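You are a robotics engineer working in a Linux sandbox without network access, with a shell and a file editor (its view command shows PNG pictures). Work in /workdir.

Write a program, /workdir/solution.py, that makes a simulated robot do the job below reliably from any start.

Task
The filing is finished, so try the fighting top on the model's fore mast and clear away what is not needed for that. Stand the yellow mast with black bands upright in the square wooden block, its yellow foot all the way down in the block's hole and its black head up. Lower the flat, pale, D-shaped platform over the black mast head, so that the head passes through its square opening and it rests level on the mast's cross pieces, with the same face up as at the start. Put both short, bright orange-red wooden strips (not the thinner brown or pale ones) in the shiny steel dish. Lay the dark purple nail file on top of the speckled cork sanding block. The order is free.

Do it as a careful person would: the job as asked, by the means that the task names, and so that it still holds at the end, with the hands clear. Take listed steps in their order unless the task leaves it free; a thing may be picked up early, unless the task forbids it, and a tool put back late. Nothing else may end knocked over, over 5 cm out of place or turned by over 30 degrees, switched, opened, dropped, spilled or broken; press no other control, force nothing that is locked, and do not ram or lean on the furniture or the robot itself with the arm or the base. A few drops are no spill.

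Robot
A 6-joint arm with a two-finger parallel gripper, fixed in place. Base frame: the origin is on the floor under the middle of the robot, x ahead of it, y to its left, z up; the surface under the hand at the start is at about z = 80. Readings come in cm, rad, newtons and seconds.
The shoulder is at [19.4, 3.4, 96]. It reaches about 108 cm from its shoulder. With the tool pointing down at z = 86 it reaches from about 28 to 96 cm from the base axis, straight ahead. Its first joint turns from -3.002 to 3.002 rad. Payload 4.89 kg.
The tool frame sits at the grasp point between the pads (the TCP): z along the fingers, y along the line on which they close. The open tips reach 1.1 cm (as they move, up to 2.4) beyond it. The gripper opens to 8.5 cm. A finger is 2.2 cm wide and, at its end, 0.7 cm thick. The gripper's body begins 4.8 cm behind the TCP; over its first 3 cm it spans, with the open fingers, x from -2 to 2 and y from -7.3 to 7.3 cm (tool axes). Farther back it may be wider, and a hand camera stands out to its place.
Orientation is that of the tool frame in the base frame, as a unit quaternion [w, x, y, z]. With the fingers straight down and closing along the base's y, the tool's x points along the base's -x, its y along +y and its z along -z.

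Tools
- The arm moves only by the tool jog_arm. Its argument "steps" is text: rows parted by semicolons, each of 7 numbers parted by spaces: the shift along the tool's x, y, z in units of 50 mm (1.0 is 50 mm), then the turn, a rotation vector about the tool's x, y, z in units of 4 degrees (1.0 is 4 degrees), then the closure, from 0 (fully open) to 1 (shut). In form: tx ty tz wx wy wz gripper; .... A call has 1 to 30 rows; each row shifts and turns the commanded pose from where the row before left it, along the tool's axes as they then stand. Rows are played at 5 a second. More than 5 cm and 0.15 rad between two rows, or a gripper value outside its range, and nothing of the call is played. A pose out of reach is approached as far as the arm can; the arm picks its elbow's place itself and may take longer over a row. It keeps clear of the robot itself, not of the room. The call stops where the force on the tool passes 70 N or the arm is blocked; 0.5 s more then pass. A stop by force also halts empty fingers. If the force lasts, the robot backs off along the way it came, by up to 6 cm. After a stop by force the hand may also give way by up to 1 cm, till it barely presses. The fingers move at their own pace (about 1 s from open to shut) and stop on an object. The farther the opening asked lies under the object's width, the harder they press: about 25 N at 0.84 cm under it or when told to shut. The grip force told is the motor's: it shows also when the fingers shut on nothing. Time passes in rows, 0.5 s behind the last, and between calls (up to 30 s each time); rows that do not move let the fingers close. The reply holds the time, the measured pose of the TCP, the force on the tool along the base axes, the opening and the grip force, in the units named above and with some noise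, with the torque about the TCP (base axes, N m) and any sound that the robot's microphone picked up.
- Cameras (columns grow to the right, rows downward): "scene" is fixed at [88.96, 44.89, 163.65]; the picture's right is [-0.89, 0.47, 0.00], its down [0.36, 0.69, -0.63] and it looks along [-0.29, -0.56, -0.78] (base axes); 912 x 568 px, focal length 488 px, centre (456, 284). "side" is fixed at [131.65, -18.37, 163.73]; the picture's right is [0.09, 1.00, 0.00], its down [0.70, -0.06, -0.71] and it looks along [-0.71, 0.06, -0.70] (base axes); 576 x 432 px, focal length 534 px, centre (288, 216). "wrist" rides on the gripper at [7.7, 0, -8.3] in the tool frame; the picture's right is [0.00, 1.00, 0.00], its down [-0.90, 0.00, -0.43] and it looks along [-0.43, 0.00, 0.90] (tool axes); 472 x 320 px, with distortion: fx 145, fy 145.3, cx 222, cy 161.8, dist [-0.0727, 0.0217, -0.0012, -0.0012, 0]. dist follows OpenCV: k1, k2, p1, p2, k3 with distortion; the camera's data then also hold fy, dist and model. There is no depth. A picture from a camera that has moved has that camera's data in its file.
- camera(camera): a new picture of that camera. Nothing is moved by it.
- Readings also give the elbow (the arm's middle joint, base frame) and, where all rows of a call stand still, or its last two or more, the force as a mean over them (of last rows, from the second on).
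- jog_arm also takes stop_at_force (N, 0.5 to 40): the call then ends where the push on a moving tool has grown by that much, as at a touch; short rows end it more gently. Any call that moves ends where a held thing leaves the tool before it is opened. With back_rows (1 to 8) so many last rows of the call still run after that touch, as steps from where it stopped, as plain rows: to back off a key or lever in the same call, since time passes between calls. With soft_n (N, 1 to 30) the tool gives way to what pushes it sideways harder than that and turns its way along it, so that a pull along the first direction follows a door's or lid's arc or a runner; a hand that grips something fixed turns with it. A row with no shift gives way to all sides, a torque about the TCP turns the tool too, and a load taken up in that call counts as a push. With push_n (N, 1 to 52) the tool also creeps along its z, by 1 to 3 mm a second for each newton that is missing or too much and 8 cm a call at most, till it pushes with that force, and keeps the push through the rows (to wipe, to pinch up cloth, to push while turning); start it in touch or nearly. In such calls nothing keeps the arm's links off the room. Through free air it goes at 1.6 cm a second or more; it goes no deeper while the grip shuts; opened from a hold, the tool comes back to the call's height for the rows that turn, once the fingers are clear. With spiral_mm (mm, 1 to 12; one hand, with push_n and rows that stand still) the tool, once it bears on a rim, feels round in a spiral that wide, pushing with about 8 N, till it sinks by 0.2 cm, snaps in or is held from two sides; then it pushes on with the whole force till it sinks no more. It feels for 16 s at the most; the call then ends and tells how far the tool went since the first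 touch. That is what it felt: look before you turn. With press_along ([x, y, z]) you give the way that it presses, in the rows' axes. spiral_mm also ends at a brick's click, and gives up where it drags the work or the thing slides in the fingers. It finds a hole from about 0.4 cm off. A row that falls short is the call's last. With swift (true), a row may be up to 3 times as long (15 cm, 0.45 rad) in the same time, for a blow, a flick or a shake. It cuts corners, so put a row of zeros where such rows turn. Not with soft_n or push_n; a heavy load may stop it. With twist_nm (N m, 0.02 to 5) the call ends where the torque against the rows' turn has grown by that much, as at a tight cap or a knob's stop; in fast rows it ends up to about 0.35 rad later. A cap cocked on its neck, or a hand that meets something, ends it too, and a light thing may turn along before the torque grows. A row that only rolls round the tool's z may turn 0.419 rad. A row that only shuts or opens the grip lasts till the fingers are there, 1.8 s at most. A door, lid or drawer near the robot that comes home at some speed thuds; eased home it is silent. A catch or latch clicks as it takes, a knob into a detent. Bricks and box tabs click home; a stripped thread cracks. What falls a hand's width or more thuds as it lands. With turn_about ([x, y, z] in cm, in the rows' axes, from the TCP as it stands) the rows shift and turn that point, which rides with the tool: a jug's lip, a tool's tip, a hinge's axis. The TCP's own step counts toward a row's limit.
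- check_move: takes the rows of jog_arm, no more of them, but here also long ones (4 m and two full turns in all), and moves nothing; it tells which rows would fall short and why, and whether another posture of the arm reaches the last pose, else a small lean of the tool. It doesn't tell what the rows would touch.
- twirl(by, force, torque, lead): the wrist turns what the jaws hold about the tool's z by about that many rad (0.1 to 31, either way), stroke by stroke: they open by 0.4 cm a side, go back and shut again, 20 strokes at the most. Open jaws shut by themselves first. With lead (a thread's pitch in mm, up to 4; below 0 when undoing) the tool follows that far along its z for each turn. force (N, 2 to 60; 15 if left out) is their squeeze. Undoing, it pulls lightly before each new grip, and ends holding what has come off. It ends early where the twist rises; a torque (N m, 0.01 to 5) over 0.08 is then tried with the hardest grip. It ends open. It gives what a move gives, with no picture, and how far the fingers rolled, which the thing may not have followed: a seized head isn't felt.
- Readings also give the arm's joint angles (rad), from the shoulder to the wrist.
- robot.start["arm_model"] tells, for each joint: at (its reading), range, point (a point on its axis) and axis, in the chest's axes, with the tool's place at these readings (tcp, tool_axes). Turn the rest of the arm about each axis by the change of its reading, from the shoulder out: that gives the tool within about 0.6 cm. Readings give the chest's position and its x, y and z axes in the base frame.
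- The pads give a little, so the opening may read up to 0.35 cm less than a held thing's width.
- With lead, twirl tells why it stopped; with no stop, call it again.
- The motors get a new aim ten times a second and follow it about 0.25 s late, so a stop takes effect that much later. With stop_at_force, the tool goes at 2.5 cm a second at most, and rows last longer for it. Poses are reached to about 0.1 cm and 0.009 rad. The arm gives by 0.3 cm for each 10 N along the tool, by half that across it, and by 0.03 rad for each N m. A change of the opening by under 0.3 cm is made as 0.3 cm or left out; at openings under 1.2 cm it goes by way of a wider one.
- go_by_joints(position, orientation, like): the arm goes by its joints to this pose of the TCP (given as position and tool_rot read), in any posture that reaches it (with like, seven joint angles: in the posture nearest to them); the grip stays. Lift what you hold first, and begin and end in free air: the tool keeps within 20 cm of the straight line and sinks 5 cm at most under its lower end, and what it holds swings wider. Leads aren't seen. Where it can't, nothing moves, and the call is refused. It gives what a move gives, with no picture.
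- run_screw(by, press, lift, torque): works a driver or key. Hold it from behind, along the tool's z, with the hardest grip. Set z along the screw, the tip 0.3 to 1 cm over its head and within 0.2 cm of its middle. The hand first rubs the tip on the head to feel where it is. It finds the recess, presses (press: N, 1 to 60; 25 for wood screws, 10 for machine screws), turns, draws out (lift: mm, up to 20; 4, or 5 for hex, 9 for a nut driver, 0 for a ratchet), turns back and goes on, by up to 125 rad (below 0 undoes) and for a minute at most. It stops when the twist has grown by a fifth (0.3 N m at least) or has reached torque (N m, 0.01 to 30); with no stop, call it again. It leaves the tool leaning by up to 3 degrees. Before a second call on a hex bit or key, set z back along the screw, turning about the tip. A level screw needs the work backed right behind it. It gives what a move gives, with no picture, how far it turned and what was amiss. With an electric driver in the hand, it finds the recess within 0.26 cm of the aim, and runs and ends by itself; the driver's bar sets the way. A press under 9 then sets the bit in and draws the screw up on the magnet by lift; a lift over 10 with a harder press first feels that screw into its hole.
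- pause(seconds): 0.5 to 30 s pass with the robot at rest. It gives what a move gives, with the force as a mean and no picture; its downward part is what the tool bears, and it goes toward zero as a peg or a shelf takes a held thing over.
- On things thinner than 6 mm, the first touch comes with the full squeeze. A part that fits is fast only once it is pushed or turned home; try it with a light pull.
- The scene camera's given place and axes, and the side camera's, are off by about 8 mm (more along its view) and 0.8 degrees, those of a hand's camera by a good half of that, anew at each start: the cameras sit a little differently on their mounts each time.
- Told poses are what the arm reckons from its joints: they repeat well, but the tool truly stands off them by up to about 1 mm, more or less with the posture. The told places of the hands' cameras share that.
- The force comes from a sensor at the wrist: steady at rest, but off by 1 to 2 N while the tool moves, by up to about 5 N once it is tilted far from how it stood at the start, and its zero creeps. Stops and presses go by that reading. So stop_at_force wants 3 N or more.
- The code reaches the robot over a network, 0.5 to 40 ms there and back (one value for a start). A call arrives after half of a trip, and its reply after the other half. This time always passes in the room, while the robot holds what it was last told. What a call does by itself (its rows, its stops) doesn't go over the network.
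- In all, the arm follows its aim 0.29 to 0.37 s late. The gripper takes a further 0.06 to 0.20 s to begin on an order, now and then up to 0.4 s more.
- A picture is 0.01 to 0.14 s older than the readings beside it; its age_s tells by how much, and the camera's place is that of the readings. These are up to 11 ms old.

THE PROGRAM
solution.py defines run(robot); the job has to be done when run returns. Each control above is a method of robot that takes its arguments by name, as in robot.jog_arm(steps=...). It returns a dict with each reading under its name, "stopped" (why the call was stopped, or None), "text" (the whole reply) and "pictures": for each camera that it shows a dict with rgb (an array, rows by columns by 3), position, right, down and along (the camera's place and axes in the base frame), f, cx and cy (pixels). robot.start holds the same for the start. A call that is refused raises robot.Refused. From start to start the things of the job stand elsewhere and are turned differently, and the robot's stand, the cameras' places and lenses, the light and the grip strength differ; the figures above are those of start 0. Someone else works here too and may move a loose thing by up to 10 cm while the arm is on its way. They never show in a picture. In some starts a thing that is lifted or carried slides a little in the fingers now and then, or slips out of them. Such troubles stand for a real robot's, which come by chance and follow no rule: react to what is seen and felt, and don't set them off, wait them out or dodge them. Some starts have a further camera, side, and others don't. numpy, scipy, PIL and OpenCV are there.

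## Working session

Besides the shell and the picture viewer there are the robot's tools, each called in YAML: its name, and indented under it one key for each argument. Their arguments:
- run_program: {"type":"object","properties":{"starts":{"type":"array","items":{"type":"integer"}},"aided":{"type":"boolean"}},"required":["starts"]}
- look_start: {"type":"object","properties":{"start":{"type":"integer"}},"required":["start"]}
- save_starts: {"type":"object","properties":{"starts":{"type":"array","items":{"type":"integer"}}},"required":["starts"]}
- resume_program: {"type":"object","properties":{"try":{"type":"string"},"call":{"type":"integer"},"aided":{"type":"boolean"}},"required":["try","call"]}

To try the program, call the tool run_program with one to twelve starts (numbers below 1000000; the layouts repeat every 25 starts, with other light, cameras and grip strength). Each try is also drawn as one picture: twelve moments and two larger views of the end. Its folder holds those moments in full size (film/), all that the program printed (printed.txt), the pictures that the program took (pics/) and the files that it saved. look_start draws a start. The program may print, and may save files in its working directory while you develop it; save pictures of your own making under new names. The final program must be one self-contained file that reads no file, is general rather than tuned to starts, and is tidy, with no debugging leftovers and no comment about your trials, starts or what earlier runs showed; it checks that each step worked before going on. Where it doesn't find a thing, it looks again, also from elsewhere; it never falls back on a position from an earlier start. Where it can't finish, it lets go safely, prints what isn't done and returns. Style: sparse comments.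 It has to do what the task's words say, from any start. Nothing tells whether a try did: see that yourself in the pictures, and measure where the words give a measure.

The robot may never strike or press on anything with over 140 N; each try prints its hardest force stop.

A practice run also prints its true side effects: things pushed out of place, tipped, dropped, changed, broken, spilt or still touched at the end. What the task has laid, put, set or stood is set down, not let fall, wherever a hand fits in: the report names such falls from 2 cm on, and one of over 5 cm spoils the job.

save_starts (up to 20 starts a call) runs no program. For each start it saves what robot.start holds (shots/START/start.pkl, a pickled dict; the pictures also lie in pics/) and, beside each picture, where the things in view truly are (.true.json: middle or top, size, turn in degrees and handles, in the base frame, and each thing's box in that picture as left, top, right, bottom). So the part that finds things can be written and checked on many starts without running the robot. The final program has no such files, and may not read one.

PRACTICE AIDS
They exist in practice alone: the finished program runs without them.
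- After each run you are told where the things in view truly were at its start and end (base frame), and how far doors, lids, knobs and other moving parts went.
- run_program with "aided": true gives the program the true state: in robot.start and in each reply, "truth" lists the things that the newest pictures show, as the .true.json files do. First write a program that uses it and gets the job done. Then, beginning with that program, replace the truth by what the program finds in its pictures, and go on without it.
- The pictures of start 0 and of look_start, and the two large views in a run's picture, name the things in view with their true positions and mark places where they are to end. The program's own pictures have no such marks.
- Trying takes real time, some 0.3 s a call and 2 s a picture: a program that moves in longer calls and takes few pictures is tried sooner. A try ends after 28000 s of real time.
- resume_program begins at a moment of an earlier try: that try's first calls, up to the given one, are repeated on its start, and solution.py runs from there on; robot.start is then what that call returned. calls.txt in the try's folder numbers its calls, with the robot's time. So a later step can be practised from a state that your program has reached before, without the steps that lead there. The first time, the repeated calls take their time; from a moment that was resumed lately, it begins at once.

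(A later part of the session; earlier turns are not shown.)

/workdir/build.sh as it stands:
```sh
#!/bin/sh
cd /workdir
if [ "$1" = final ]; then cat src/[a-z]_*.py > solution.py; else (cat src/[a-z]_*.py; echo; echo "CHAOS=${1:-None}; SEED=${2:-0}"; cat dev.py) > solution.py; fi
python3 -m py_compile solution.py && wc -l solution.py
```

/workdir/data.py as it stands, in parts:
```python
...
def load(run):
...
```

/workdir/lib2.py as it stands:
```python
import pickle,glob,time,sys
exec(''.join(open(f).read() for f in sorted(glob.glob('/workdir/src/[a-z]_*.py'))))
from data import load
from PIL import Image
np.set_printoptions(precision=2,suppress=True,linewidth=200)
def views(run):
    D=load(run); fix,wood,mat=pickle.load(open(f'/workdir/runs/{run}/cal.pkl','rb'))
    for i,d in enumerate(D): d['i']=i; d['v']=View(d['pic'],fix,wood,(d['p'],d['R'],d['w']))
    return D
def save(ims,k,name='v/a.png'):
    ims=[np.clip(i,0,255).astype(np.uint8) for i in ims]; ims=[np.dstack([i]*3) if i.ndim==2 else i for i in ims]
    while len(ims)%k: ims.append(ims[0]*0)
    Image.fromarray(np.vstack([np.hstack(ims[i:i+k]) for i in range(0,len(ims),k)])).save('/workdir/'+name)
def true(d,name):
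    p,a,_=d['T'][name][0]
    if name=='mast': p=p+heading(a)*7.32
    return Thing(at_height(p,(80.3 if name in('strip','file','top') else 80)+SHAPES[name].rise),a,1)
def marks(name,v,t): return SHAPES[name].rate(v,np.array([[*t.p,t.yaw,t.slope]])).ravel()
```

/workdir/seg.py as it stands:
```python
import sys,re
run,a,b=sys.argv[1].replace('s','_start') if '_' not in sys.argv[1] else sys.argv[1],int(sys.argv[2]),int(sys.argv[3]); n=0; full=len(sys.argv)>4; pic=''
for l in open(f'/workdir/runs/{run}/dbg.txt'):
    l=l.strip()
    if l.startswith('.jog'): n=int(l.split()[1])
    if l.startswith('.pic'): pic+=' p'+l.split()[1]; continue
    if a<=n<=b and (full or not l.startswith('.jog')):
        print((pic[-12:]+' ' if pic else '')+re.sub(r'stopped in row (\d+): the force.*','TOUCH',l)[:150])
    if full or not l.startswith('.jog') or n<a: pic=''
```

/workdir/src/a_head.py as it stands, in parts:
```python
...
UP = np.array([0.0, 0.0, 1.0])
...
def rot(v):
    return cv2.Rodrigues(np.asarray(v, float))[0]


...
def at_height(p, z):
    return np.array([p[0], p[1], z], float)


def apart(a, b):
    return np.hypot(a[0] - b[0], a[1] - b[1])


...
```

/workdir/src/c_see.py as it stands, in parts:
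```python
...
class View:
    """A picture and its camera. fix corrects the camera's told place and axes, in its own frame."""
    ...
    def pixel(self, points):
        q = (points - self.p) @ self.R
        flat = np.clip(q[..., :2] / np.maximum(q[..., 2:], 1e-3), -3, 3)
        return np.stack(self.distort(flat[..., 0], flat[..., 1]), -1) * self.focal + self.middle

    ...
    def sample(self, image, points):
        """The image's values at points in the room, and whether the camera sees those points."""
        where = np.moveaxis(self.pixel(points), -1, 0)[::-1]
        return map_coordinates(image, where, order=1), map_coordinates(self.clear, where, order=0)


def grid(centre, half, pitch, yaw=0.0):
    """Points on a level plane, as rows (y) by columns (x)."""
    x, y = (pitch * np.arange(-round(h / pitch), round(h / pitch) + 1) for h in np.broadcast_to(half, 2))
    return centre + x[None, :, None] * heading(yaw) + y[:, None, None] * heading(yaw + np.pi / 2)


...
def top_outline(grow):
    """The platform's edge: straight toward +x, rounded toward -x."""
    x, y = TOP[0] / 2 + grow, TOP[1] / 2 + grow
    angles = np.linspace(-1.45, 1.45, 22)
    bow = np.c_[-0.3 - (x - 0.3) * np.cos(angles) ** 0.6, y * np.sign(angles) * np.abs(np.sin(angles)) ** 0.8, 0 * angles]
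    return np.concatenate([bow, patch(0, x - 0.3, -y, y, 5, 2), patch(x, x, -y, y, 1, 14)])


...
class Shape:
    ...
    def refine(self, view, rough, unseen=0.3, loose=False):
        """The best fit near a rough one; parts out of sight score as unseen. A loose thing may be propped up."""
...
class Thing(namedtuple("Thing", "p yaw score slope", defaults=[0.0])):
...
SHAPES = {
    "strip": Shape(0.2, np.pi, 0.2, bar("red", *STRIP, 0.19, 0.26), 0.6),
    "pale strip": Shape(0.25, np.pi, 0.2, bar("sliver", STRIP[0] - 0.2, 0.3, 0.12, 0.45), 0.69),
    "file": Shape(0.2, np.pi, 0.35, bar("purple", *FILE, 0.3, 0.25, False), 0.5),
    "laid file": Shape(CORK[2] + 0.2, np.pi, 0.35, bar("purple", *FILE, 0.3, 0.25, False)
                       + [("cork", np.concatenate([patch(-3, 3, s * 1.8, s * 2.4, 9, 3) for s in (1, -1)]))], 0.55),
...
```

```bash
cd /workdir && N=30 python3 notable.py 019 | cut -c1-150; grep -h "~LAG" runs/019*/dbg.txt | sort | tail -8; grep -c "~LAG" runs/019*/dbg.txt
```

```text
019_start2 END t 451.9 calls 249 cpu 23 cal 0.009 probes 1 park 0 Fmax 5 low {'confcork': 0.72}
     #31 [grip strip] ~FORCED strip [66.23, -41.12, 89.85]
     #33 [grip strip] !! clear_strip Dropped it slipped out of the fingers
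     #36 [grip strip] ~MOVED strip [ 76.5 -38.9  80.5] -9.0 2
     #49 [grip strip] ~FORCED strip [32.82, -49.11, 89.81]
     #51 [grip strip] !! clear_strip Dropped it slipped out of the fingers
     #54 [grip strip] ~MOVED strip [ 41.3 -46.1  80.2] -52.0 0
     #76 [set_down #69] ~MOVED strip [ 24.7 -49.5  81.1] -70.0 0
     #116 [grip file] ~FORCED file [88.54, 3.95, 87.92]
     #118 [grip file] !! lay_file Dropped it slipped out of the fingers
     #121 [lay_file #120] ~MOVED file [83.   4.2 83.2] -18.0 0
     #144 [set_down #137] ~MOVED file [82.4  6.1 83.2] -18.0 0
     #169 [grip mast] ~FORCED mast [42.79, -27.66, 93.76]
     #171 [grip mast] !! sight_foot Trouble the arm was stopped (forced)
     #173 ~held mast err [ 0.92 -0.03  1.16] tilt 1 yaw -136.0
     #176 ~held mast err [0.86 0.01 1.21] tilt 1 yaw -136.0
     #206 [grip top] !! fit_top Dropped it slipped out of the fingers
     #209 [fit_top #208] ~MOVED top [ 71.  -21.9  80.5] -130.0 0
     #233 [set_down #224] ~MOVED mast [ 42.4 -28.3  95.5] -135.0 0
019_start8 END t 459.3 calls 252 cpu 23 cal 0.011 probes 1 park 0 Fmax 6 low {'confcork': 0.73}
     #31 [grip strip] ~FORCED strip [62.52, -45.79, 89.84]
     #33 [grip strip] !! clear_strip Dropped it slipped out of the fingers
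     #36 [grip strip] ~MOVED strip [ 72.9 -43.4  80.5] -159.0 0
     #49 [grip strip] ~FORCED strip [43.62, -50.91, 89.95]
     #51 [grip strip] !! clear_strip Dropped it slipped out of the fingers
     #54 [grip strip] ~MOVED strip [ 50.9 -48.1  80.5] 161.0 0
     #76 [set_down #69] ~MOVED strip [ 16.5 -56.6  81.1] 100.0 0
     #119 [set_down #120] ~FORCED file [86.09, 18.91, 87.8]
     #122 [set_down #120] !! set_down Dropped it slipped out of the fingers
     #125 [lay_file #124] ~MOVED file [80.5 19.5 83.2] -6.0 0
     #148 [set_down #141] ~MOVED file [80.8 19.6 83.2] -7.0 0
     #166 [grip mast] ~FORCED mast [66.09, -0.2, 95.6]
     #168 [grip mast] !! come_to_block Dropped it slipped out of the fingers
     #171 [stand_mast #170] ~MOVED mast [62.4 -3.6 81.8] 46.0 85
     #206 [seat_mast #202] ~MOVED mast [ 42.3 -28.2  95.6] -135.0 1
019_start13 END t 727.1 calls 420 cpu 27 cal 0.011 probes 28 park 0 Fmax 4 low {'confstrip': 0.69, 'conftop': 0.53}
     #31 [grip strip] ~FORCED strip [47.9, -46.05, 89.92]
     #33 [grip strip] !! clear_strip Dropped it slipped out of the fingers
     #36 [grip strip] ~MOVED strip [ 53.5 -45.1  80.5] 13.0 0
     #49 [grip strip] ~FORCED strip [24.5, -45.76, 89.96]
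     #51 [grip strip] !! clear_strip Dropped it slipped out of the fingers
     #54 [grip strip] ~MOVED strip [ 31.4 -47.1  80.2] -46.0 0
     #76 [set_down #69] ~MOVED strip [ 21.9 -45.8  81.1] -70.0 0
     #82 [sweep #77] = inspect strip None
     #100 [set_down #97] !! set_down Dropped it slipped out of the fingers
     #103 [set_down #97] ~MOVED strip [ 23.8 -45.2  81.1] 111.0 0
     #119 [grip file] ~FORCED file [73.78, 12.25, 89.76]
     #121 [grip file] !! lay_file Dropped it slipped out of the fingers
     #124 [lay_file #123] ~MOVED file [71.2  0.7 80.2] 34.0 180
     #148 [set_down #141] ~MOVED file [71.4 11.8 83.2] 65.0 180
     #167 [grip mast] !! come_to_block Dropped it slipped out of the fingers
     #196 [grip mast] ~FORCED mast [35.96, -27.71, 93.61]
     #198 [grip mast] !! sight_foot Trouble the arm was stopped (forced)
     #200 ~held mast err [1.06 0.12 1.05] tilt 1 yaw -135.0
     #203 ~held mast err [1.63 0.08 0.31] tilt 4 yaw -144.0
     #207 ~held mast err [ 0.56  0.08 -0.66] tilt 4 yaw -144.0
     #237 ~held mast err [ 0.6   0.05 -0.68] tilt 4 yaw -144.0
     #240 ~held mast err [ 0.59  0.02 -0.71] tilt 4 yaw -144.0
     #244 ~held mast err [ 0.63  0.02 -0.68] tilt 4 yaw -144.0
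     #274 ~held mast err [ 0.57  0.07 -0.64] tilt 4 yaw -144.0
     #277 ~held mast err [ 0.53  0.01 -0.59] tilt 4 yaw -144.0
     #281 ~held mast err [ 0.5   0.07 -0.59] tilt 4 yaw -144.0
     #310 [put_back #310] > put_back  #310 t523
     #316 [put_back #310] !! stand_mast Trouble the mast's foot did not find the hole
     #377 [grip top] !! find_head Dropped it slipped out of the fingers
     #380 [fit_top #379] ~MOVED top [ 55.  -14.9  80.2] -131.0 0
runs/019_start13/dbg.txt:0
runs/019_start2/dbg.txt:0
runs/019_start8/dbg.txt:0
```

```bash
cd /workdir && ./build.sh "dict(strip=(2,5,22),file=(1,4,24),mast=(1,3,48),top=(1,3,55))" 1
```

```text
1664 solution.py
```

run_program:
  starts: [1,3,6,9,12]
  aided: true

```text
start 1: the program ran to its end; ended at 555 s after 291 calls; force stops 0; side effects: none; picture: runs/020_start1/film.png
truly, at the start (base frame, cm): fore mast middle [61.7, -4.8, 81.8], turned 45.0 degrees; mast block socket top [42.4, -28.3, 80.8], turned -135.0 degrees; fighting top middle [76.2, -27.1, 80.5], turned -131.0 degrees; mast crosstrees top [55.0, -11.5, 82.6], turned 45.0 degrees; notched trestletree middle [77.4, -44.6, 80.5], turned 80.0 degrees; parts dish top [15.0, -41.7, 81.0], turned 88.0 degrees; notched trestletree middle [79.7, -34.1, 80.5], turned 122.0 degrees; nail file middle [80.0, -23.5, 80.5], turned -57.0 degrees; sanding block middle [80.6, 8.4, 81.5], turned -65.0 degrees; mast holding block middle [42.4, -28.3, 82.1], turned -135.0 degrees; pin vice middle [78.6, -16.3, 81.0], turned -67.0 degrees; walnut batten middle [69.2, -28.5, 80.4], turned -174.0 degrees; glue tube cap middle [81.8, -15.2, 81.0], turned 174.0 degrees; glue tube middle [81.6, -17.1, 80.7], turned 174.0 degrees; black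 bottle cap middle [82.3, -22.2, 80.7], turned -135.0 degrees; marker cap middle [87.1, -12.6, 80.7], turned 111.0 degrees
truly, at the end (base frame, cm): fore mast middle [42.4, -28.3, 95.5], turned 45.0 degrees; mast block socket top [42.4, -28.3, 80.8], turned -135.0 degrees; fighting top middle [42.3, -28.4, 105.2], turned -135.0 degrees; mast crosstrees top [42.4, -28.3, 105.0], turned 45.0 degrees; notched trestletree middle [13.5, -41.6, 81.2], turned 100.0 degrees; parts dish top [15.0, -41.7, 81.0], turned 88.0 degrees; notched trestletree middle [16.0, -41.4, 81.1], turned 100.0 degrees; nail file middle [81.0, 8.0, 83.2], turned -67.0 degrees; sanding block middle [80.6, 8.4, 81.5], turned -65.0 degrees; mast holding block middle [42.4, -28.3, 82.1], turned -135.0 degrees; drill switch middle [48.4, -70.0, 97.7], turned to -12.0 degrees (shut -12.0, open 12.0); walnut batten middle [69.2, -28.5, 80.4], turned -174.0 degrees; empty zip bag middle [69.1, -36.5, 80.4], its own corners [[72.8, -29.6, 80.4], [60.7, -35.3, 80.4], [64.6, -43.7, 80.4], [76.8, -37.9, 80.4]], 100% lying open
truly, parts that move: drill switch turns from -12 (shut) to 12 (open) degrees: -12 at the start, -12 to -12 on the way, -12 at the end; drill quill slides from 0 (shut) to 30 (open) mm: -0 at the start, -0 to -0 on the way, -0 at the end; drill chuck turns from 0 (shut) to 360 (open) degrees: 0 at the start, 0 to 0 on the way, 0 at the end; serving lay shaft turns from 0 (shut) to 360 (open) degrees: -0 at the start, -0 to -0 on the way, -0 at the end; serving bobbin slides from 0 (shut) to 130 (open) mm: 0 at the start, 0 to 0 on the way, 0 at the end
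Done.

start 3: the program ran to its end; ended at 478 s after 269 calls; force stops 0; side effects: none; picture: runs/020_start3/film.png
truly, at the start (base frame, cm): fore mast middle [61.7, -11.9, 81.8], turned 45.0 degrees; mast block socket top [42.4, -35.4, 80.8], turned -135.0 degrees; fighting top middle [76.2, -34.2, 80.5], turned -131.0 degrees; mast crosstrees top [55.0, -18.6, 82.6], turned 45.0 degrees; notched trestletree middle [59.5, -57.4, 80.5], turned -141.0 degrees; parts dish top [18.6, -59.2, 81.0], turned -68.0 degrees; notched trestletree middle [72.0, -52.5, 80.5], turned -128.0 degrees; nail file middle [79.9, -30.6, 80.5], turned -57.0 degrees; sanding block middle [82.5, 11.8, 81.5], turned -160.0 degrees
truly, at the end (base frame, cm): fore mast middle [42.5, -35.4, 95.5], turned -135.0 degrees; mast block socket top [42.4, -35.4, 80.8], turned -135.0 degrees; fighting top middle [42.4, -35.5, 105.2], turned -135.0 degrees; mast crosstrees top [42.5, -35.4, 105.0], turned -135.0 degrees; notched trestletree middle [17.5, -59.2, 81.1], turned -79.0 degrees; parts dish top [18.6, -59.2, 81.0], turned -68.0 degrees; notched trestletree middle [20.0, -59.4, 81.1], turned -80.0 degrees; nail file middle [82.4, 12.0, 83.2], turned 19.0 degrees; sanding block middle [82.5, 11.8, 81.5], turned -160.0 degrees; mast holding block middle [42.4, -35.4, 82.1], turned -135.0 degrees; drill switch middle [48.4, -77.1, 97.7], turned to -12.0 degrees (shut -12.0, open 12.0); walnut batten middle [69.2, -35.6, 80.4], turned -174.0 degrees; empty zip bag middle [69.1, -43.6, 80.4], its own corners [[72.8, -36.7, 80.4], [60.7, -42.4, 80.4], [64.6, -50.8, 80.4], [76.8, -45.0, 80.4]], 100% lying open
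truly, parts that move: drill switch turns from -12 (shut) to 12 (open) degrees: -12 at the start, -12 to -12 on the way, -12 at the end; drill quill slides from 0 (shut) to 30 (open) mm: -0 at the start, -0 to -0 on the way, -0 at the end; drill feed lever turns from 0 (shut) to 60 (open) degrees: -0 at the start, -0 to -0 on the way, -0 at the end; drill chuck turns from 0 (shut) to 360 (open) degrees: 0 at the start, 0 to 0 on the way, 0 at the end; serving crank turns from 0 (shut) to 360 (open) degrees: -0 at the start, -0 to -0 on the way, -0 at the end; serving bobbin slides from 0 (shut) to 130 (open) mm: 0 at the start, 0 to 0 on the way, 0 at the end; serving lay shaft turns from 0 (shut) to 360 (open) degrees: -0 at the start, -0 to -0 on the way, -0 at the end; vice knob turns from 0 (shut) to 2160 (open) degrees: 0 at the start, 0 to 0 on the way, 0 at the end
Done.

start 6: the program ran to its end; ended at 735 s after 422 calls; force stops 0; side effects: none; picture: runs/020_start6/film.png
truly, at the start (base frame, cm): fore mast middle [58.1, -1.3, 81.8], turned 45.0 degrees; mast block socket top [38.9, -24.7, 80.8], turned -135.0 degrees; fighting top middle [72.7, -23.5, 80.5], turned -131.0 degrees; mast crosstrees top [51.4, -7.9, 82.6], turned 45.0 degrees; notched trestletree middle [76.6, -40.1, 80.5], turned 144.0 degrees; parts dish top [20.7, -43.8, 81.0], turned 161.0 degrees; notched trestletree middle [89.7, -32.2, 80.5], turned -61.0 degrees; nail file middle [76.4, -20.0, 80.5], turned -57.0 degrees; sanding block middle [76.2, 15.8, 81.5], turned 71.0 degrees; mast holding block middle [38.9, -24.7, 82.1], turned -135.0 degrees; steel parts dish middle [20.7, -43.8, 81.5], turned 161.0 degrees; cotton rag middle [34.8, -55.7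, 80.1], its own corners [[33.3, -46.5, 80.1], [33.2, -46.7, 80.3], [43.6, -57.5, 80.2], [43.7, -57.3, 80.1]], 52% lying open; drill switch middle [44.8, -66.5, 97.7], turned to -12.0 degrees (shut -12.0, open 12.0); empty zip bag middle [65.5, -32.9, 80.4], its own corners [[69.3, -26.0, 80.4], [57.1, -31.8, 80.4], [61.1, -40.1, 80.4], [73.2, -34.4, 80.4]], 100% lying open; walnut batten middle [65.7, -25.0, 80.4], turned -174.0 degrees; drill quill middle [46.0, -70.0, 95.1], slid to -0.0 (shut 0.0, open 3.0)
truly, at the end (base frame, cm): fore mast middle [38.9, -24.7, 95.5], turned -45.0 degrees; mast block socket top [38.9, -24.7, 80.8], turned -135.0 degrees; fighting top middle [39.0, -24.5, 105.2], turned -135.0 degrees; mast crosstrees top [38.9, -24.7, 105.0], turned -45.0 degrees; notched trestletree middle [19.7, -43.2, 81.4], turned 60.0 degrees; parts dish top [20.7, -43.8, 81.0], turned 161.0 degrees; notched trestletree middle [20.6, -44.5, 81.1], turned -75.0 degrees; nail file middle [76.2, 16.4, 83.2], turned 70.0 degrees; sanding block middle [76.2, 15.8, 81.5], turned 71.0 degrees; mast holding block middle [38.9, -24.7, 82.1], turned -135.0 degrees; walnut batten middle [65.7, -25.0, 80.4], turned -174.0 degrees; empty zip bag middle [65.5, -32.9, 80.4], its own corners [[69.3, -26.0, 80.4], [57.1, -31.8, 80.4], [61.1, -40.2, 80.4], [73.2, -34.4, 80.4]], 100% lying open; drill switch middle [44.8, -66.5, 97.7], turned to -12.0 degrees (shut -12.0, open 12.0)
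truly, parts that move: drill switch turns from -12 (shut) to 12 (open) degrees: -12 at the start, -12 to -12 on the way, -12 at the end; drill quill slides from 0 (shut) to 30 (open) mm: -0 at the start, -0 to -0 on the way, -0 at the end; drill feed lever turns from 0 (shut) to 60 (open) degrees: -0 at the start, -0 to -0 on the way, -0 at the end; drill chuck turns from 0 (shut) to 360 (open) degrees: 0 at the start, 0 to 0 on the way, 0 at the end; serving bobbin slides from 0 (shut) to 130 (open) mm: 0 at the start, 0 to 0 on the way, 0 at the end; serving lay shaft turns from 0 (shut) to 360 (open) degrees: -0 at the start, -0 to -0 on the way, -0 at the end
Done.

start 9: the program ran to its end; ended at 1133 s after 659 calls; force stops 0; side effects: fighting top was dropped, not set down; picture: runs/020_start9/film.png
truly, at the start (base frame, cm): fore mast middle [61.7, 2.3, 81.8], turned 45.0 degrees; mast block socket top [42.4, -21.2, 80.8], turned -135.0 degrees; fighting top middle [76.2, -20.0, 80.5], turned -131.0 degrees; mast crosstrees top [55.0, -4.4, 82.6], turned 45.0 degrees; notched trestletree middle [70.9, -39.6, 80.5], turned 83.0 degrees; parts dish top [25.2, -36.9, 81.0], turned 35.0 degrees; notched trestletree middle [70.2, -13.9, 80.5], turned -20.0 degrees; nail file middle [80.0, -16.4, 80.5], turned -57.0 degrees; sanding block middle [85.9, 23.1, 81.5], turned -4.0 degrees; mast holding block middle [42.4, -21.2, 82.1], turned -135.0 degrees; steel parts dish middle [25.2, -36.9, 81.5], turned 35.0 degrees; cotton rag middle [38.3, -52.2, 80.1], its own corners [[36.8, -43.0, 80.1], [36.8, -43.2, 80.3], [47.2, -53.9, 80.2], [47.2, -53.8, 80.1]], 52% lying open; drill switch middle [48.4, -62.9, 97.7], turned to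 -12.0 degrees (shut -12.0, open 12.0); drill quill middle [49.5, -66.5, 95.1], slid to -0.0 (shut 0.0, open 3.0); empty zip bag middle [69.1, -29.4, 80.4], its own corners [[72.8, -22.5, 80.4], [60.7, -28.2, 80.4], [64.6, -36.6, 80.4], [76.8, -30.9, 80.4]], 100% lying open; drill feed lever middle [45.4, -69.1, 102.1], turned to -0.0 degrees (shut 0.0, open 60.0)
truly, at the end (base frame, cm): fore mast middle [42.3, -21.3, 95.6], turned -136.0 degrees; mast block socket top [42.4, -21.2, 80.8], turned -135.0 degrees; fighting top middle [54.0, -22.6, 80.4], turned 72.0 degrees; mast crosstrees top [42.3, -21.4, 105.0], turned -136.0 degrees; notched trestletree middle [23.8, -37.1, 81.2], turned 121.0 degrees; parts dish top [25.2, -36.9, 81.0], turned 35.0 degrees; notched trestletree middle [26.5, -37.1, 81.1], turned -60.0 degrees; nail file middle [86.3, 23.0, 83.2], turned -3.0 degrees; sanding block middle [85.9, 23.1, 81.5], turned -4.0 degrees; walnut batten middle [69.2, -21.4, 80.4], turned -174.0 degrees; empty zip bag middle [69.1, -29.4, 80.4], its own corners [[72.8, -22.5, 80.4], [60.7, -28.2, 80.4], [64.6, -36.6, 80.4], [76.8, -30.9, 80.4]], 100% lying open; mast holding block middle [42.4, -21.2, 82.1], turned -135.0 degrees; cutting mat middle [80.3, -30.7, 80.1], turned -135.0 degrees; pin vice middle [78.6, -9.2, 81.0], turned -67.0 degrees; black bottle cap middle [82.3, -15.1, 80.7], turned -135.0 degrees; glue tube middle [81.6, -10.1, 80.7], turned 174.0 degrees
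truly, parts that move: drill switch turns from -12 (shut) to 12 (open) degrees: -12 at the start, -12 to -12 on the way, -12 at the end; drill quill slides from 0 (shut) to 30 (open) mm: -0 at the start, -0 to -0 on the way, -0 at the end; drill feed lever turns from 0 (shut) to 60 (open) degrees: -0 at the start, -0 to -0 on the way, -0 at the end; drill chuck turns from 0 (shut) to 360 (open) degrees: 0 at the start, 0 to 0 on the way, 0 at the end; serving bobbin slides from 0 (shut) to 130 (open) mm: 0 at the start, 0 to 0 on the way, 0 at the end; serving lay shaft turns from 0 (shut) to 360 (open) degrees: -0 at the start, -0 to -0 on the way, -0 at the end; sanding disc turns from 0 (shut) to 360 (open) degrees: 0 at the start, 0 to 0 on the way, 0 at the end; vice knob turns from 0 (shut) to 2160 (open) degrees: 0 at the start, 0 to 0 on the way, 0 at the end
Not done: fit the platform on the mast (the platform is out of reach)

start 12: the program ran to its end; ended at 784 s after 483 calls; force stops 0; side effects: none; picture: runs/020_start12/film.png
truly, at the start (base frame, cm): fore mast middle [61.7, -4.8, 81.8], turned 45.0 degrees; mast block socket top [42.4, -28.3, 80.8], turned -135.0 degrees; fighting top middle [77.2, -26.9, 80.5], turned 34.0 degrees; mast crosstrees top [55.0, -11.5, 82.6], turned 45.0 degrees; notched trestletree middle [66.5, -48.9, 80.5], turned 119.0 degrees; parts dish top [21.0, -51.1, 81.0], turned -144.0 degrees; notched trestletree middle [74.4, -45.7, 80.5], turned 178.0 degrees; nail file middle [79.9, -23.5, 80.5], turned -57.0 degrees; sanding block middle [89.6, 12.8, 81.5], turned 160.0 degrees
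truly, at the end (base frame, cm): fore mast middle [42.4, -28.3, 95.5], turned -135.0 degrees; mast block socket top [42.4, -28.3, 80.8], turned -135.0 degrees; fighting top middle [42.0, -28.0, 105.2], turned -132.0 degrees; mast crosstrees top [42.4, -28.3, 105.0], turned -135.0 degrees; notched trestletree middle [19.8, -50.7, 81.1], turned 110.0 degrees; parts dish top [21.0, -51.1, 81.0], turned -144.0 degrees; notched trestletree middle [22.1, -50.3, 81.2], turned 110.0 degrees; nail file middle [89.8, 12.7, 83.2], turned -20.0 degrees; sanding block middle [89.6, 12.8, 81.5], turned 160.0 degrees; mast holding block middle [42.4, -28.3, 82.1], turned -135.0 degrees; walnut batten middle [69.2, -28.5, 80.4], turned -174.0 degrees; empty zip bag middle [69.1, -36.5, 80.4], its own corners [[72.8, -29.6, 80.4], [60.7, -35.3, 80.4], [64.6, -43.7, 80.4], [76.8, -37.9, 80.4]], 100% lying open; drill switch middle [48.4, -70.0, 97.7], turned to -12.0 degrees (shut -12.0, open 12.0)
truly, parts that move: drill switch turns from -12 (shut) to 12 (open) degrees: -12 at the start, -12 to -12 on the way, -12 at the end; drill quill slides from 0 (shut) to 30 (open) mm: -0 at the start, -0 to -0 on the way, -0 at the end; drill feed lever turns from 0 (shut) to 60 (open) degrees: -0 at the start, -0 to -0 on the way, -0 at the end; drill chuck turns from 0 (shut) to 360 (open) degrees: 0 at the start, 0 to 0 on the way, 0 at the end; serving lay shaft turns from 0 (shut) to 360 (open) degrees: -0 at the start, -0 to -0 on the way, -0 at the end; serving bobbin slides from 0 (shut) to 130 (open) mm: 0 at the start, 0 to 0 on the way, 0 at the end; serving crank turns from 0 (shut) to 360 (open) degrees: -0 at the start, -0 to -0 on the way, -0 at the end
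Done.
```

```bash
cd /workdir && N=26 python3 notable.py 020 | cut -c1-130 | grep -v "Dropped it"
```

```text
020_start1 END t 554.6 calls 291 cpu 24 cal 0.009 probes 1 park 1 Fmax 6 low {'confcork': 0.57}
     #31 [grip strip] ~FORCED strip [57.5, -43.65, 89.9]
     #36 [grip strip] ~MOVED strip [ 67.2 -44.2  80.5] 94.0 1
     #51 [grip strip] ~FORCED strip [36.8, -43.73, 89.84]
     #56 [grip strip] ~MOVED strip [ 46.9 -43.6  80.5] 95.0 0
     #62 [grip strip] ~MOVED strip [ 52.9 -44.2  80.5] 86.0 90
     #62 [grip strip] !! confirm Trouble the orange strip is not where it was
     #156 [grip mast] ~FORCED mast [43.25, -27.28, 96.51]
     #161 [stand_mast #160] ~MOVED mast [ 52.1 -33.8  82. ] -75.0 85
     #190 [park #190] > park  #190 t366
     #246 [grip top] ~FORCED top [66.03, -17.37, 89.9]
     #251 [fit_top #250] ~MOVED top [ 72.  -23.1  80.5] -130.0 0
     #275 [set_down #266] ~MOVED top [ 42.3 -28.4 105.2] -135.0 0
020_start3 END t 478.0 calls 269 cpu 23 cal 0.011 probes 4 park 0 Fmax 4 low {'confstrip': 0.56}
     #31 [grip strip] ~FORCED strip [59.52, -55.21, 89.89]
     #36 [grip strip] ~MOVED strip [ 69.2 -53.   80.5] -124.0 0
     #49 [grip strip] ~FORCED strip [33.13, -58.51, 89.81]
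     #54 [grip strip] ~MOVED strip [ 38.8 -58.   80.3] 149.0 13
     #67 [grip strip] !! grip Trouble the fingers missed the orange strip
     #84 ~held strip err [-0.08  0.01 -0.01] tilt 4 yaw -80.0
     #130 [grip file] ~FORCED file [88.28, 14.06, 88.02]
     #135 [lay_file #134] ~MOVED file [82.9 12.3 83.2] 18.0 0
     #158 [set_down #151] ~MOVED file [82.4 12.  83.2] 19.0 0
     #178 [grip mast] ~FORCED mast [43.15, -37.9, 93.74]
     #181 [grip mast] !! sight_foot Trouble the arm was stopped (forced)
     #183 ~held mast err [0.97 0.01 1.1 ] tilt 1 yaw -135.0
     #186 ~held mast err [0.94 0.01 1.04] tilt 1 yaw -135.0
     #224 [grip top] ~FORCED top [61.8, -19.21, 89.72]
     #229 [fit_top #228] ~MOVED top [ 64.2 -21.8  80.2] -130.0 0
     #253 [set_down #244] ~MOVED top [ 42.4 -35.5 105.2] -135.0 0
020_start6 END t 734.7 calls 422 cpu 28 cal 0.011 probes 29 park 0 Fmax 4 low {'confstrip': 0.74, 'inspfile': 0.7, 'confcork': 0.6
     #31 [grip strip] ~FORCED strip [58.28, -37.43, 89.85]
     #36 [grip strip] ~MOVED strip [ 69.1 -35.7  80.5] -64.0 1
     #49 [grip strip] ~FORCED strip [20.16, -46.03, 87.89]
     #54 [grip strip] ~MOVED strip [ 20.6 -44.5  81.1] -75.0 0
     #65 [sweep #62] !! inspect Blocked no room for the arm
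     #82 [grip strip] ~MOVED strip [ 76.1 -40.1  80.5] 143.0 0
     #88 [grip strip] ~MOVED strip [ 83.1 -43.   80.5] 151.0 0
     #88 [grip strip] !! confirm Trouble the orange strip is not where it was
     #109 [grip strip] ~MOVED strip [ 29.2 -40.7  80.2] 39.0 0
     #131 [set_down #124] ~MOVED strip [ 19.7 -43.2  81.4] 60.0 8
     #147 [grip file] ~FORCED file [78.4, 6.98, 89.88]
     #152 [lay_file #151] ~MOVED file [73.8  2.6 80.2] 24.0 0
     #176 [set_down #169] ~MOVED file [76.2 16.4 83.2] 70.0 0
     #195 [grip mast] ~FORCED mast [39.64, -23.49, 96.22]
     #200 [stand_mast #199] ~MOVED mast [ 53.3 -27.1  82.4] -127.0 83
     #225 ~held mast err [ 0.42  0.02 -0.61] tilt 1 yaw -41.0
     #229 ~held mast err [ 0.71 -0.09 -0.78] tilt 4 yaw -41.0
     #259 ~held mast err [ 0.69 -0.15 -0.8 ] tilt 4 yaw -41.0
     #262 ~held mast err [ 0.76 -0.08 -0.82] tilt 4 yaw -37.0
     #266 ~held mast err [ 0.7  -0.08 -0.86] tilt 4 yaw -37.0
020_start9 END t 1133.3 calls 659 cpu 64 cal 0.007 probes 8 park 0 Fmax 4 low {'confstrip': 0.52, 'confcork': 0.69, 'insptop': 0.6
     #47 [grip strip] ~FORCED strip [51.39, -40.15, 89.89]
     #52 [grip strip] ~MOVED strip [ 60.4 -39.5  80.5] 37.0 90
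     #65 [grip pale] ~FORCED strip [38.52, -38.24, 89.83]
     #70 [grip pale] ~MOVED strip [ 44.9 -36.5  80.5] 27.0 180
     #87 [grip strip] ~MOVED strip [ 44.1 -37.3  80.5] 30.0 92
     #101 ~held strip err [ 0.29 -0.03 -0.35] tilt 90 yaw 121.0
     #115 [sweep #110] = inspect strip None
     #153 [grip file] ~FORCED file [91.53, 22.52, 87.88]
     #158 [lay_file #157] ~MOVED file [85.9 21.8 83.2] -3.0 0
     #181 [set_down #174] ~MOVED file [86.3 23.  83.2] -3.0 0
     #199 [grip mast] ~FORCED mast [60.49, 0.09, 95.69]
     #204 [stand_mast #203] ~MOVED mast [64.7 -3.6 81.8] 79.0 85
     #214 [take_mast #207] = inspect mast None
     #220 [sweep #215] = inspect mast None
     #226 [sweep #215] = inspect mast None
     #240 [sweep #227] = inspect mast None
     #246 [sweep #227] = inspect mast None
     #252 [sweep #227] = inspect mast None
     #278 [sweep #253] = inspect mast None
     #284 [sweep #253] = inspect mast None
020_start12 END t 784.4 calls 483 cpu 27 cal 0.011 probes 42 park 0 Fmax 21 low {'confstrip': 0.45}
     #33 [grip strip] ~FORCED strip [23.99, -51.1, 89.87]
     #38 [grip strip] ~MOVED strip [ 35.  -50.6  80.4] 112.0 6
     #52 ~held strip err [ 0.31  0.04 -0.16] tilt 5 yaw 110.0
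     #73 [grip strip] ~FORCED strip [22.74, -52.03, 89.73]
     #78 [grip strip] ~MOVED strip [ 28.5 -50.1  80.2] 130.0 0
     #110 [grip strip] ~MOVED strip [ 29.5 -49.   80.2] 176.0 90
     #132 [set_down #125] ~MOVED strip [ 22.1 -50.3  81.2] 110.0 90
     #148 [grip file] ~FORCED file [83.49, -9.85, 89.89]
     #153 [lay_file #152] ~MOVED file [ 77.7 -15.2  81.5] 23.0 7
     #177 [set_down #170] ~MOVED file [89.8 12.7 83.2] -20.0 0
     #197 [grip mast] ~FORCED mast [42.97, -30.58, 93.68]
     #200 [grip mast] !! sight_foot Trouble the arm was stopped (forced)
     #202 ~held mast err [ 0.92 -0.03  1.11] tilt 0 yaw -141.0
     #205 ~held mast err [0.85 0.   1.09] tilt 0 yaw -141.0
     #312 [put_back #312] > put_back  #312 t498
     #318 [put_back #312] !! stand_mast Trouble the mast's foot did not find the hole
     #421 F21 grip top
     #421 [grip top] !! grip Trouble the arm was stopped (None)
     #436 [grip top] ~FORCED top [63.15, -13.57, 89.86]
     #441 [fit_top #440] ~MOVED top [ 67.7 -17.7  80.4] 32.0 4
```

```bash
cd /workdir; python3 seg.py 020s9 200 300 | cut -c1-140 | head -50; echo ......; python3 seg.py 020s9 300 660 | cut -c1-140 | grep -v "sweep" | grep -n "FORCED\|MOVED\|!!\|top" | head -40
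```

```text
!! come_to_block Dropped it slipped out of the fingers
= mast_stands  False
> stand_mast  #203 t384
 p45 ~MOVED mast [64.7 -3.6 81.8] 79.0 85
= inspect block ([ 42.33 -21.23  84.2 ] 134.9 s0.96 ERR [0.03 0.07] -0.1, )
 p46 = inspect top ([ 76.11 -20.01  80.5 ] 229.4 s0.97 ERR [ 0.07 -0.06] 0.4, )
> take_mast  #207 t391
 p48 p49 p50 = inspect mast None
> sweep  #215 t408
= sweep  ()
= leads mast [67.  7.] 0.92 | [71. 11.] 0.52 | [60.  3.] 0.30 | [55. -0.] 0.30 | [ 14. -17.] 0.30
 p51 p52 p53 = inspect mast None
 p54 p55 p56 = inspect mast None
> sweep  #227 t437
 p59 p60 p61 = sweep  (, , , )
= leads mast [66.  3.] 0.89 | [  8. -22.] 0.30 | [64. -6.] 0.30 | [68. 11.] 0.30 | [32.  0.] 0.30
 p62 p63 = inspect mast None
 p64 p65 p66 = inspect mast None
 p67 p68 p69 = inspect mast None
> sweep  #253 t487
 p78 p79 p80 = sweep  (, , , )
= leads mast [66.  4.] 0.96 | [65. -7.] 0.30 | [68. 11.] 0.30 | [56. 12.] 0.30 | [ 14. -29.] 0.30
 p81 p82 = inspect mast None
 p83 p84 p85 = inspect mast None
 p86 p87 p88 = inspect mast None
 p89 p90 p91 = inspect mast None
!! take_mast Missing the mast was not found
= mast_stands  False
> stand_mast  #298 t570
 p92 = inspect block ([ 42.31 -21.23  84.2 ] 134.9 s0.94 ERR [0.04 0.08] -0.1, )
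......
1: p93 = inspect top ([ 76.11 -20.05  80.5 ] 228.9 s0.96 ERR [ 0.1  -0.04] -0.1, )
27: p132 ~MOVED mast [ 42.5 -21.2  95.6] -136.0 0
30:= top_on_mast  None
33:= top_fitted  False
34:> fit_top  #422 t802
35:= top_on_mast  None
36: p134 = inspect top ([ 76.11 -20.01  80.5 ] 229.0 s0.96 ERR [ 0.07 -0.06] 0.0, )
37:> pick top #424 t805
38:= choose_grasp top Grasp[0.   4.71 0.   5.7  6.8  0.  ]
39:> grip top #424 t805
40: p135 = confirm top [ 76.15 -20.05  80.5 ] 229.2 s0.99 ERR [ 0.07 -0.01] 0.2
41: p136 ~held top err [-0.07 -0.01  0.05] tilt 0 yaw -135.0
43:~FORCED top [42.97, -21.79, 114.48]
44:!! fit_top Dropped it slipped out of the fingers
45:= top_fitted  False
46:> fit_top  #441 t836
47: p137 ~MOVED top [ 54.  -22.6  80.4] 72.0 177
48: p138 = top_on_mast  None
49: p139 p140 = inspect top ([ 53.94 -22.55  80.2 ] 250.6 s0.65 ERR [-0.03 -0.07] -1.4, )
50:> pick top #451 t854
51:!! choose_grasp Blocked the platform is out of reach
52:= top_fitted  False
53:> fit_top  #452 t856
54: p141 p142 = top_on_mast  None
55: p143 = inspect top ([ 53.9  -22.55  80.2 ] 253.1 s0.74 ERR [-0.02 -0.11] 1.1, )
56:> pick top #459 t865
57:!! choose_grasp Blocked the platform is out of reach
58:= top_fitted  False
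59:> fit_top  #460 t866
60: p144 p145 = top_on_mast  None
61: p146 = inspect top ([ 53.83 -22.66  80.2 ] 71.5 s0.83 ERR [-0.11  0.14] -0.5, )
62:> pick top #467 t875
63:!! choose_grasp Blocked the platform is out of reach
64:= top_fitted  False
65:> fit_top  #468 t876
66: p147 p148 = top_on_mast  None
67: p149 = inspect top ([ 53.83 -22.69  80.2 ] 71.4 s0.78 ERR [-0.14  0.13] -0.6, )
68:> pick top #475 t885
69:!! choose_grasp Blocked the platform is out of reach
70:= top_fitted  False
```

```bash
cd /workdir && python3 seg.py 020s6 198 240 | cut -c1-140; echo; python3 seg.py 020s12 197 245 | cut -c1-140;  echo; python3 seg.py 020s12 412 424 f | cut -c1-140
```

```text
= mast_stands  False
> stand_mast  #199 t376
 p46 ~MOVED mast [ 53.3 -27.1  82.4] -127.0 83
= inspect block ([ 38.86 -24.7   84.2 ] 135.1 s0.92 ERR [0.02 0.03] 0.1, )
 p47 = inspect top ([ 72.7  -23.52  80.5 ] 228.9 s0.92 ERR [0.02 0.01] -0.1, )
> take_mast  #203 t384
 p49 p50 p51 = inspect mast ([ 47.38 -22.59  81.62] 142.7 s0.73 slope -1.0 ERR [ 0.12 -0.01] -0.3, )
> pick mast #211 t402
= choose_grasp mast Grasp[0.   0.   0.7  1.08 3.4  0.  ]
> grip mast #211 t402
 p52 = confirm mast [ 47.53 -22.74  81.62] 142.4 s0.90 slope -1.0 ERR [-0.09  0.06] -0.6
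 p53 ~held mast err [ 0.41  0.03 -0.49] tilt 1 yaw -41.0
= come_to_block  [ 38.8  -24.68  84.2 ] 225.1 s0.97 ERR [ 0.05 -0.09] 0.1
 p54 ~held mast err [ 0.42  0.02 -0.61] tilt 1 yaw -41.0
= foot_on_block  [ 39.99 -26.42  84.2 ]
 p55 ~held mast err [ 0.71 -0.09 -0.78] tilt 4 yaw -41.0
= foot_on_block  [ 40.31 -23.12  84.2 ]
= sight_foot  [ 38.78 -24.72  84.2 ] 225.1 s0.97 ERR [ 0.1  -0.07] 0.1
> feel_for_hole  #230 t438

 p43 ~held mast err [-0.22  0.03 -0.19] tilt 0 yaw -135.0
= come_to_block  [ 42.45 -28.15  84.2 ] 224.9 s0.97 ERR [-0.14 -0.08] -0.1
~FORCED mast [42.97, -30.58, 93.68]
!! sight_foot Trouble the arm was stopped (forced)
> stand_mast  #201 t355
 p44 ~held mast err [ 0.92 -0.03  1.11] tilt 0 yaw -141.0
= come_to_block  [ 42.43 -28.16  84.2 ] 225.0 s0.97 ERR [-0.12 -0.08] 0.0
 p45 ~held mast err [0.85 0.   1.09] tilt 0 yaw -141.0
= foot_on_block  [ 44.02 -29.54  84.2 ]
 p46 ~held mast err [-0.04 -0.13  0.  ] tilt 0 yaw -140.0
= foot_on_block  [ 44.04 -26.65  84.2 ]
= sight_foot  [ 42.44 -28.16  84.2 ] 225.0 s0.97 ERR [-0.13 -0.07] 0.0
> feel_for_hole  #210 t365
= feel_for_hole  False
 p47 ~held mast err [-0.06 -0.14  0.04] tilt 1 yaw -141.0
= come_to_block  [ 42.42 -28.18  84.2 ] 225.0 s0.97 ERR [-0.1  -0.07] 0.0
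 p48 ~held mast err [-0.07 -0.12 -0.02] tilt 1 yaw -141.0
= foot_on_block  [ 44.08 -29.81  84.2 ]

.jog 413 1  t 660.4 [77.23, -26.83, 91.52] F [0.2, -1.0, 0.0] w 8.24
.jog 414 19  t 664.9 [78.06, -26.25, 86.59] F [0.4, -0.3, 0.2] w 8.24
.jog 415 6 4 t 666.7 [78.09, -26.23, 84.13] F [0.1, -0.2, 0.0] w 8.24
 p66 = confirm top [ 77.2  -26.76  80.5 ] 33.5 s1.00 ERR [0.08 0.12] -0.5
.jog 417 2  t 667.8 [78.1, -26.23, 84.14] F [0.5, 0.0, 0.0] w 8.24
.jog 418 6 4.0 t 669.6 [78.08, -26.23, 82.15] F [0.0, -0.5, 0.8] w 8.24
.jog 419 16 3.0 t 672.6 [78.09, -26.19, 81.53] F [0.3, -0.7, 0.5] w 8.24 TOUCH
.jog 420 2  t 673.6 [78.07, -26.17, 81.68] F [0.4, -0.4, -0.3] w 8.24
~LAG [1.04 0.06]
.jog 421 2  t 676.0 [78.14, -26.2, 82.75] F [-0.3, 2.1, 20.4] w 4.64
!! grip Trouble the arm was stopped (None)
.jog 422 5  t 677.1 [78.07, -26.26, 84.62] F [0.8, -0.5, -0.3] w 0.0 stopped in row 3: the held thing left the tool; the commanded pose is
.jog 423 2  t 678.1 [78.02, -26.19, 85.68] F [0.2, -0.4, 0.1] w 0.0
.jog 424 1  t 680.2 [78.03, -26.19, 85.67] F [0.3, -0.5, 0.1] w 8.52
= top_fitted  False
> fit_top  #424 t680
= top_on_mast  None
```

```bash
cd /workdir && cat > t49.py <<'E'
from lib2 import *
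ims=[]
for run,I in (('020_start9',(134,135,139,140,143,146,149)),('020_start3',None),('019_start13',None)):
    D=views(run)
    if I is None: I=[d['i'] for d in D if d['tag'].endswith('top') and 'top' in d['T'] and d['T']['top'][0][0][2]<80.3][:2]
    for i in I:
        d=D[i]; p,a,t=d['T']['top'][0]; v=d['v']
        pts=grid(p+0.1*UP,4.5,0.03,a)
        im=np.dstack([map_coordinates(v.rgb[...,c],np.moveaxis(v.pixel(pts),-1,0)[::-1],order=3) for c in range(3)])
        ims.append(im*1.2); print(run,i,p,t,np.linalg.norm(v.p-p).round(1))
save(ims,4)
E
python3 -W ignore t49.py
```

```text
020_start9 134 [ 76.2 -20.   80.5] 0 20.9
020_start9 135 [ 76.2 -20.   80.5] 0 14.5
020_start9 139 [ 54.  -22.6  80.4] 177 23.8
020_start9 140 [ 54.  -22.6  80.4] 177 20.7
020_start9 143 [ 54.  -22.6  80.4] 177 20.7
020_start9 146 [ 54.  -22.6  80.4] 177 20.8
020_start9 149 [ 54.  -22.6  80.4] 177 20.8
020_start3 47 [ 64.2 -21.8  80.2] 0 21.4
020_start3 48 [ 64.2 -21.8  80.2] 0 15.1
019_start13 69 [ 55.  -14.9  80.2] 0 20.6
019_start13 70 [ 55.  -14.9  80.2] 0 14.9
```

View /workdir/v/a.png

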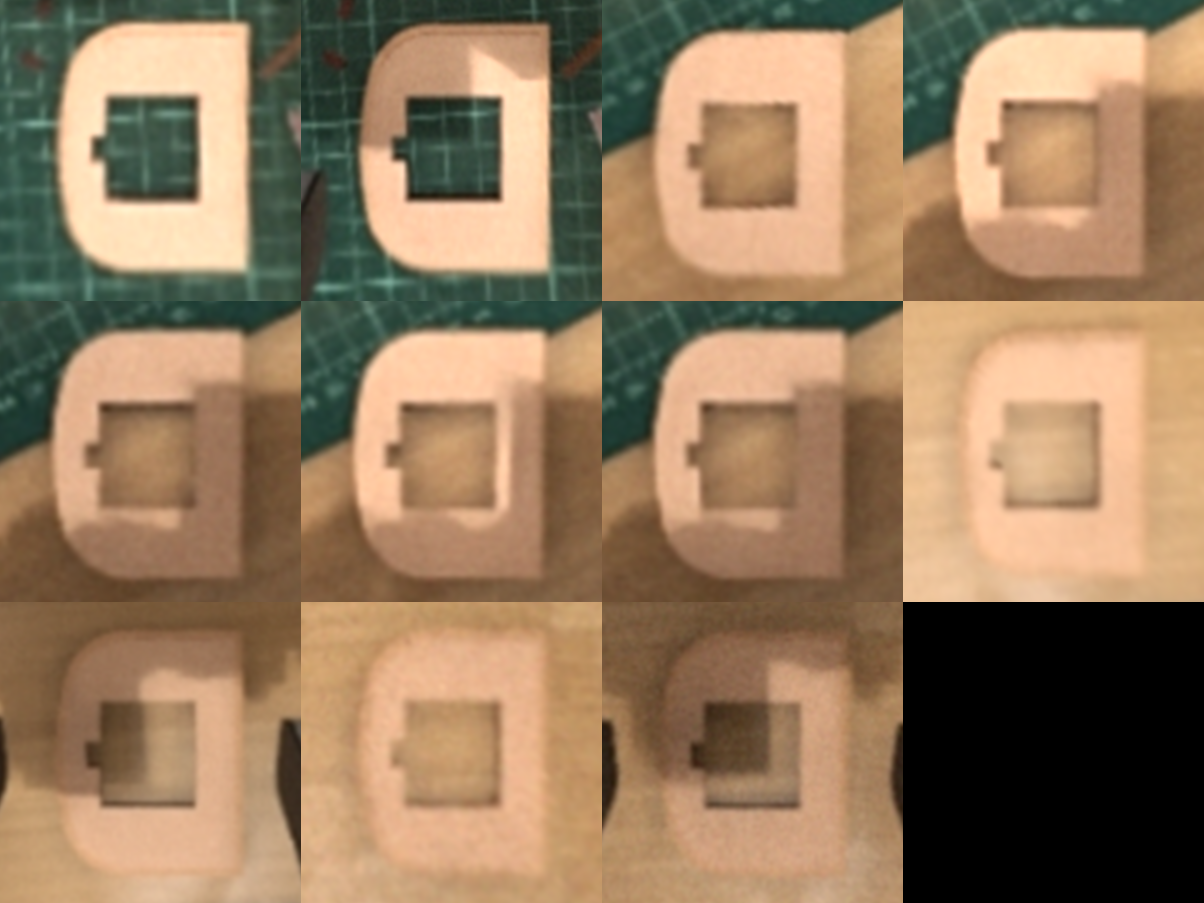

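```bash
cd /workdir && cat > t50.py <<'E'
from lib2 import *
import os
out=[]
for run in sorted(os.listdir('runs')):
    if run[:3] not in ('014','015','016','017','019','020') or not os.path.exists(f'runs/{run}/cal.pkl'): continue
    D=load(run); fix,wood,mat=pickle.load(open(f'/workdir/runs/{run}/cal.pkl','rb')); last=[]
    for i,d in enumerate(D):
        if not d['tag'].endswith(' top') or 'top' not in d['T']: continue
        p,a,t=d['T']['top'][0]
        if p[2]>81 or apart(p,d['p'])>6: continue
        key=np.r_[p,d['p']]
        if any(np.linalg.norm(key-k)<0.5 for k in last) and t<90: continue
        last.append(key)
        out.append((run,i,p,a,t,d['pic'],(d['p'],d['R'],d['w']),(fix,wood,mat)))
pickle.dump(out,open('faces.pkl','wb')); print(len(out))
E
python3 -W ignore t50.py; cat > t51.py <<'E'
from lib2 import *
import matplotlib; matplotlib.use('Agg'); import matplotlib.pyplot as plt
R=pickle.load(open('faces.pkl','rb'))
fig,ax=plt.subplots(2,3,figsize=(15,8)); G=np.arange(-0.9,0.6,0.04)
for run,i,p,a,t,pic,hand,(fix,wood,mat) in R:
    v=View(pic,fix,wood,hand); f=SHAPES['top'].refine(v,Thing(at_height(p,p[2]+0.05),a,1)); onmat=p[2]>80.42
    pts=np.array([f.p+top_outline(g)[:32]@rot(f.yaw*UP).T for g in G])
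    for k,im in enumerate((v.red,v.blue,v.light)):
        val=v.sample(im,pts)[0]; val=np.median(val-val[:6].mean(0),1)
        ax[int(onmat),k].plot(G,val,'r' if t>90 else 'b' if np.linalg.norm(v.p-p)<17 else 'c',lw=1.5 if t>90 else 0.4)
plt.tight_layout(); plt.savefig('v/a.png',dpi=80)
E
python3 -W ignore t51.py
```

```text
136Traceback (most recent call last):
  File "/workdir/t51.py", line 2, in <module>
    import matplotlib; matplotlib.use('Agg'); import matplotlib.pyplot as plt
    ^^^^^^^^^^^^^^^^^
ModuleNotFoundError: No module named 'matplotlib'
```

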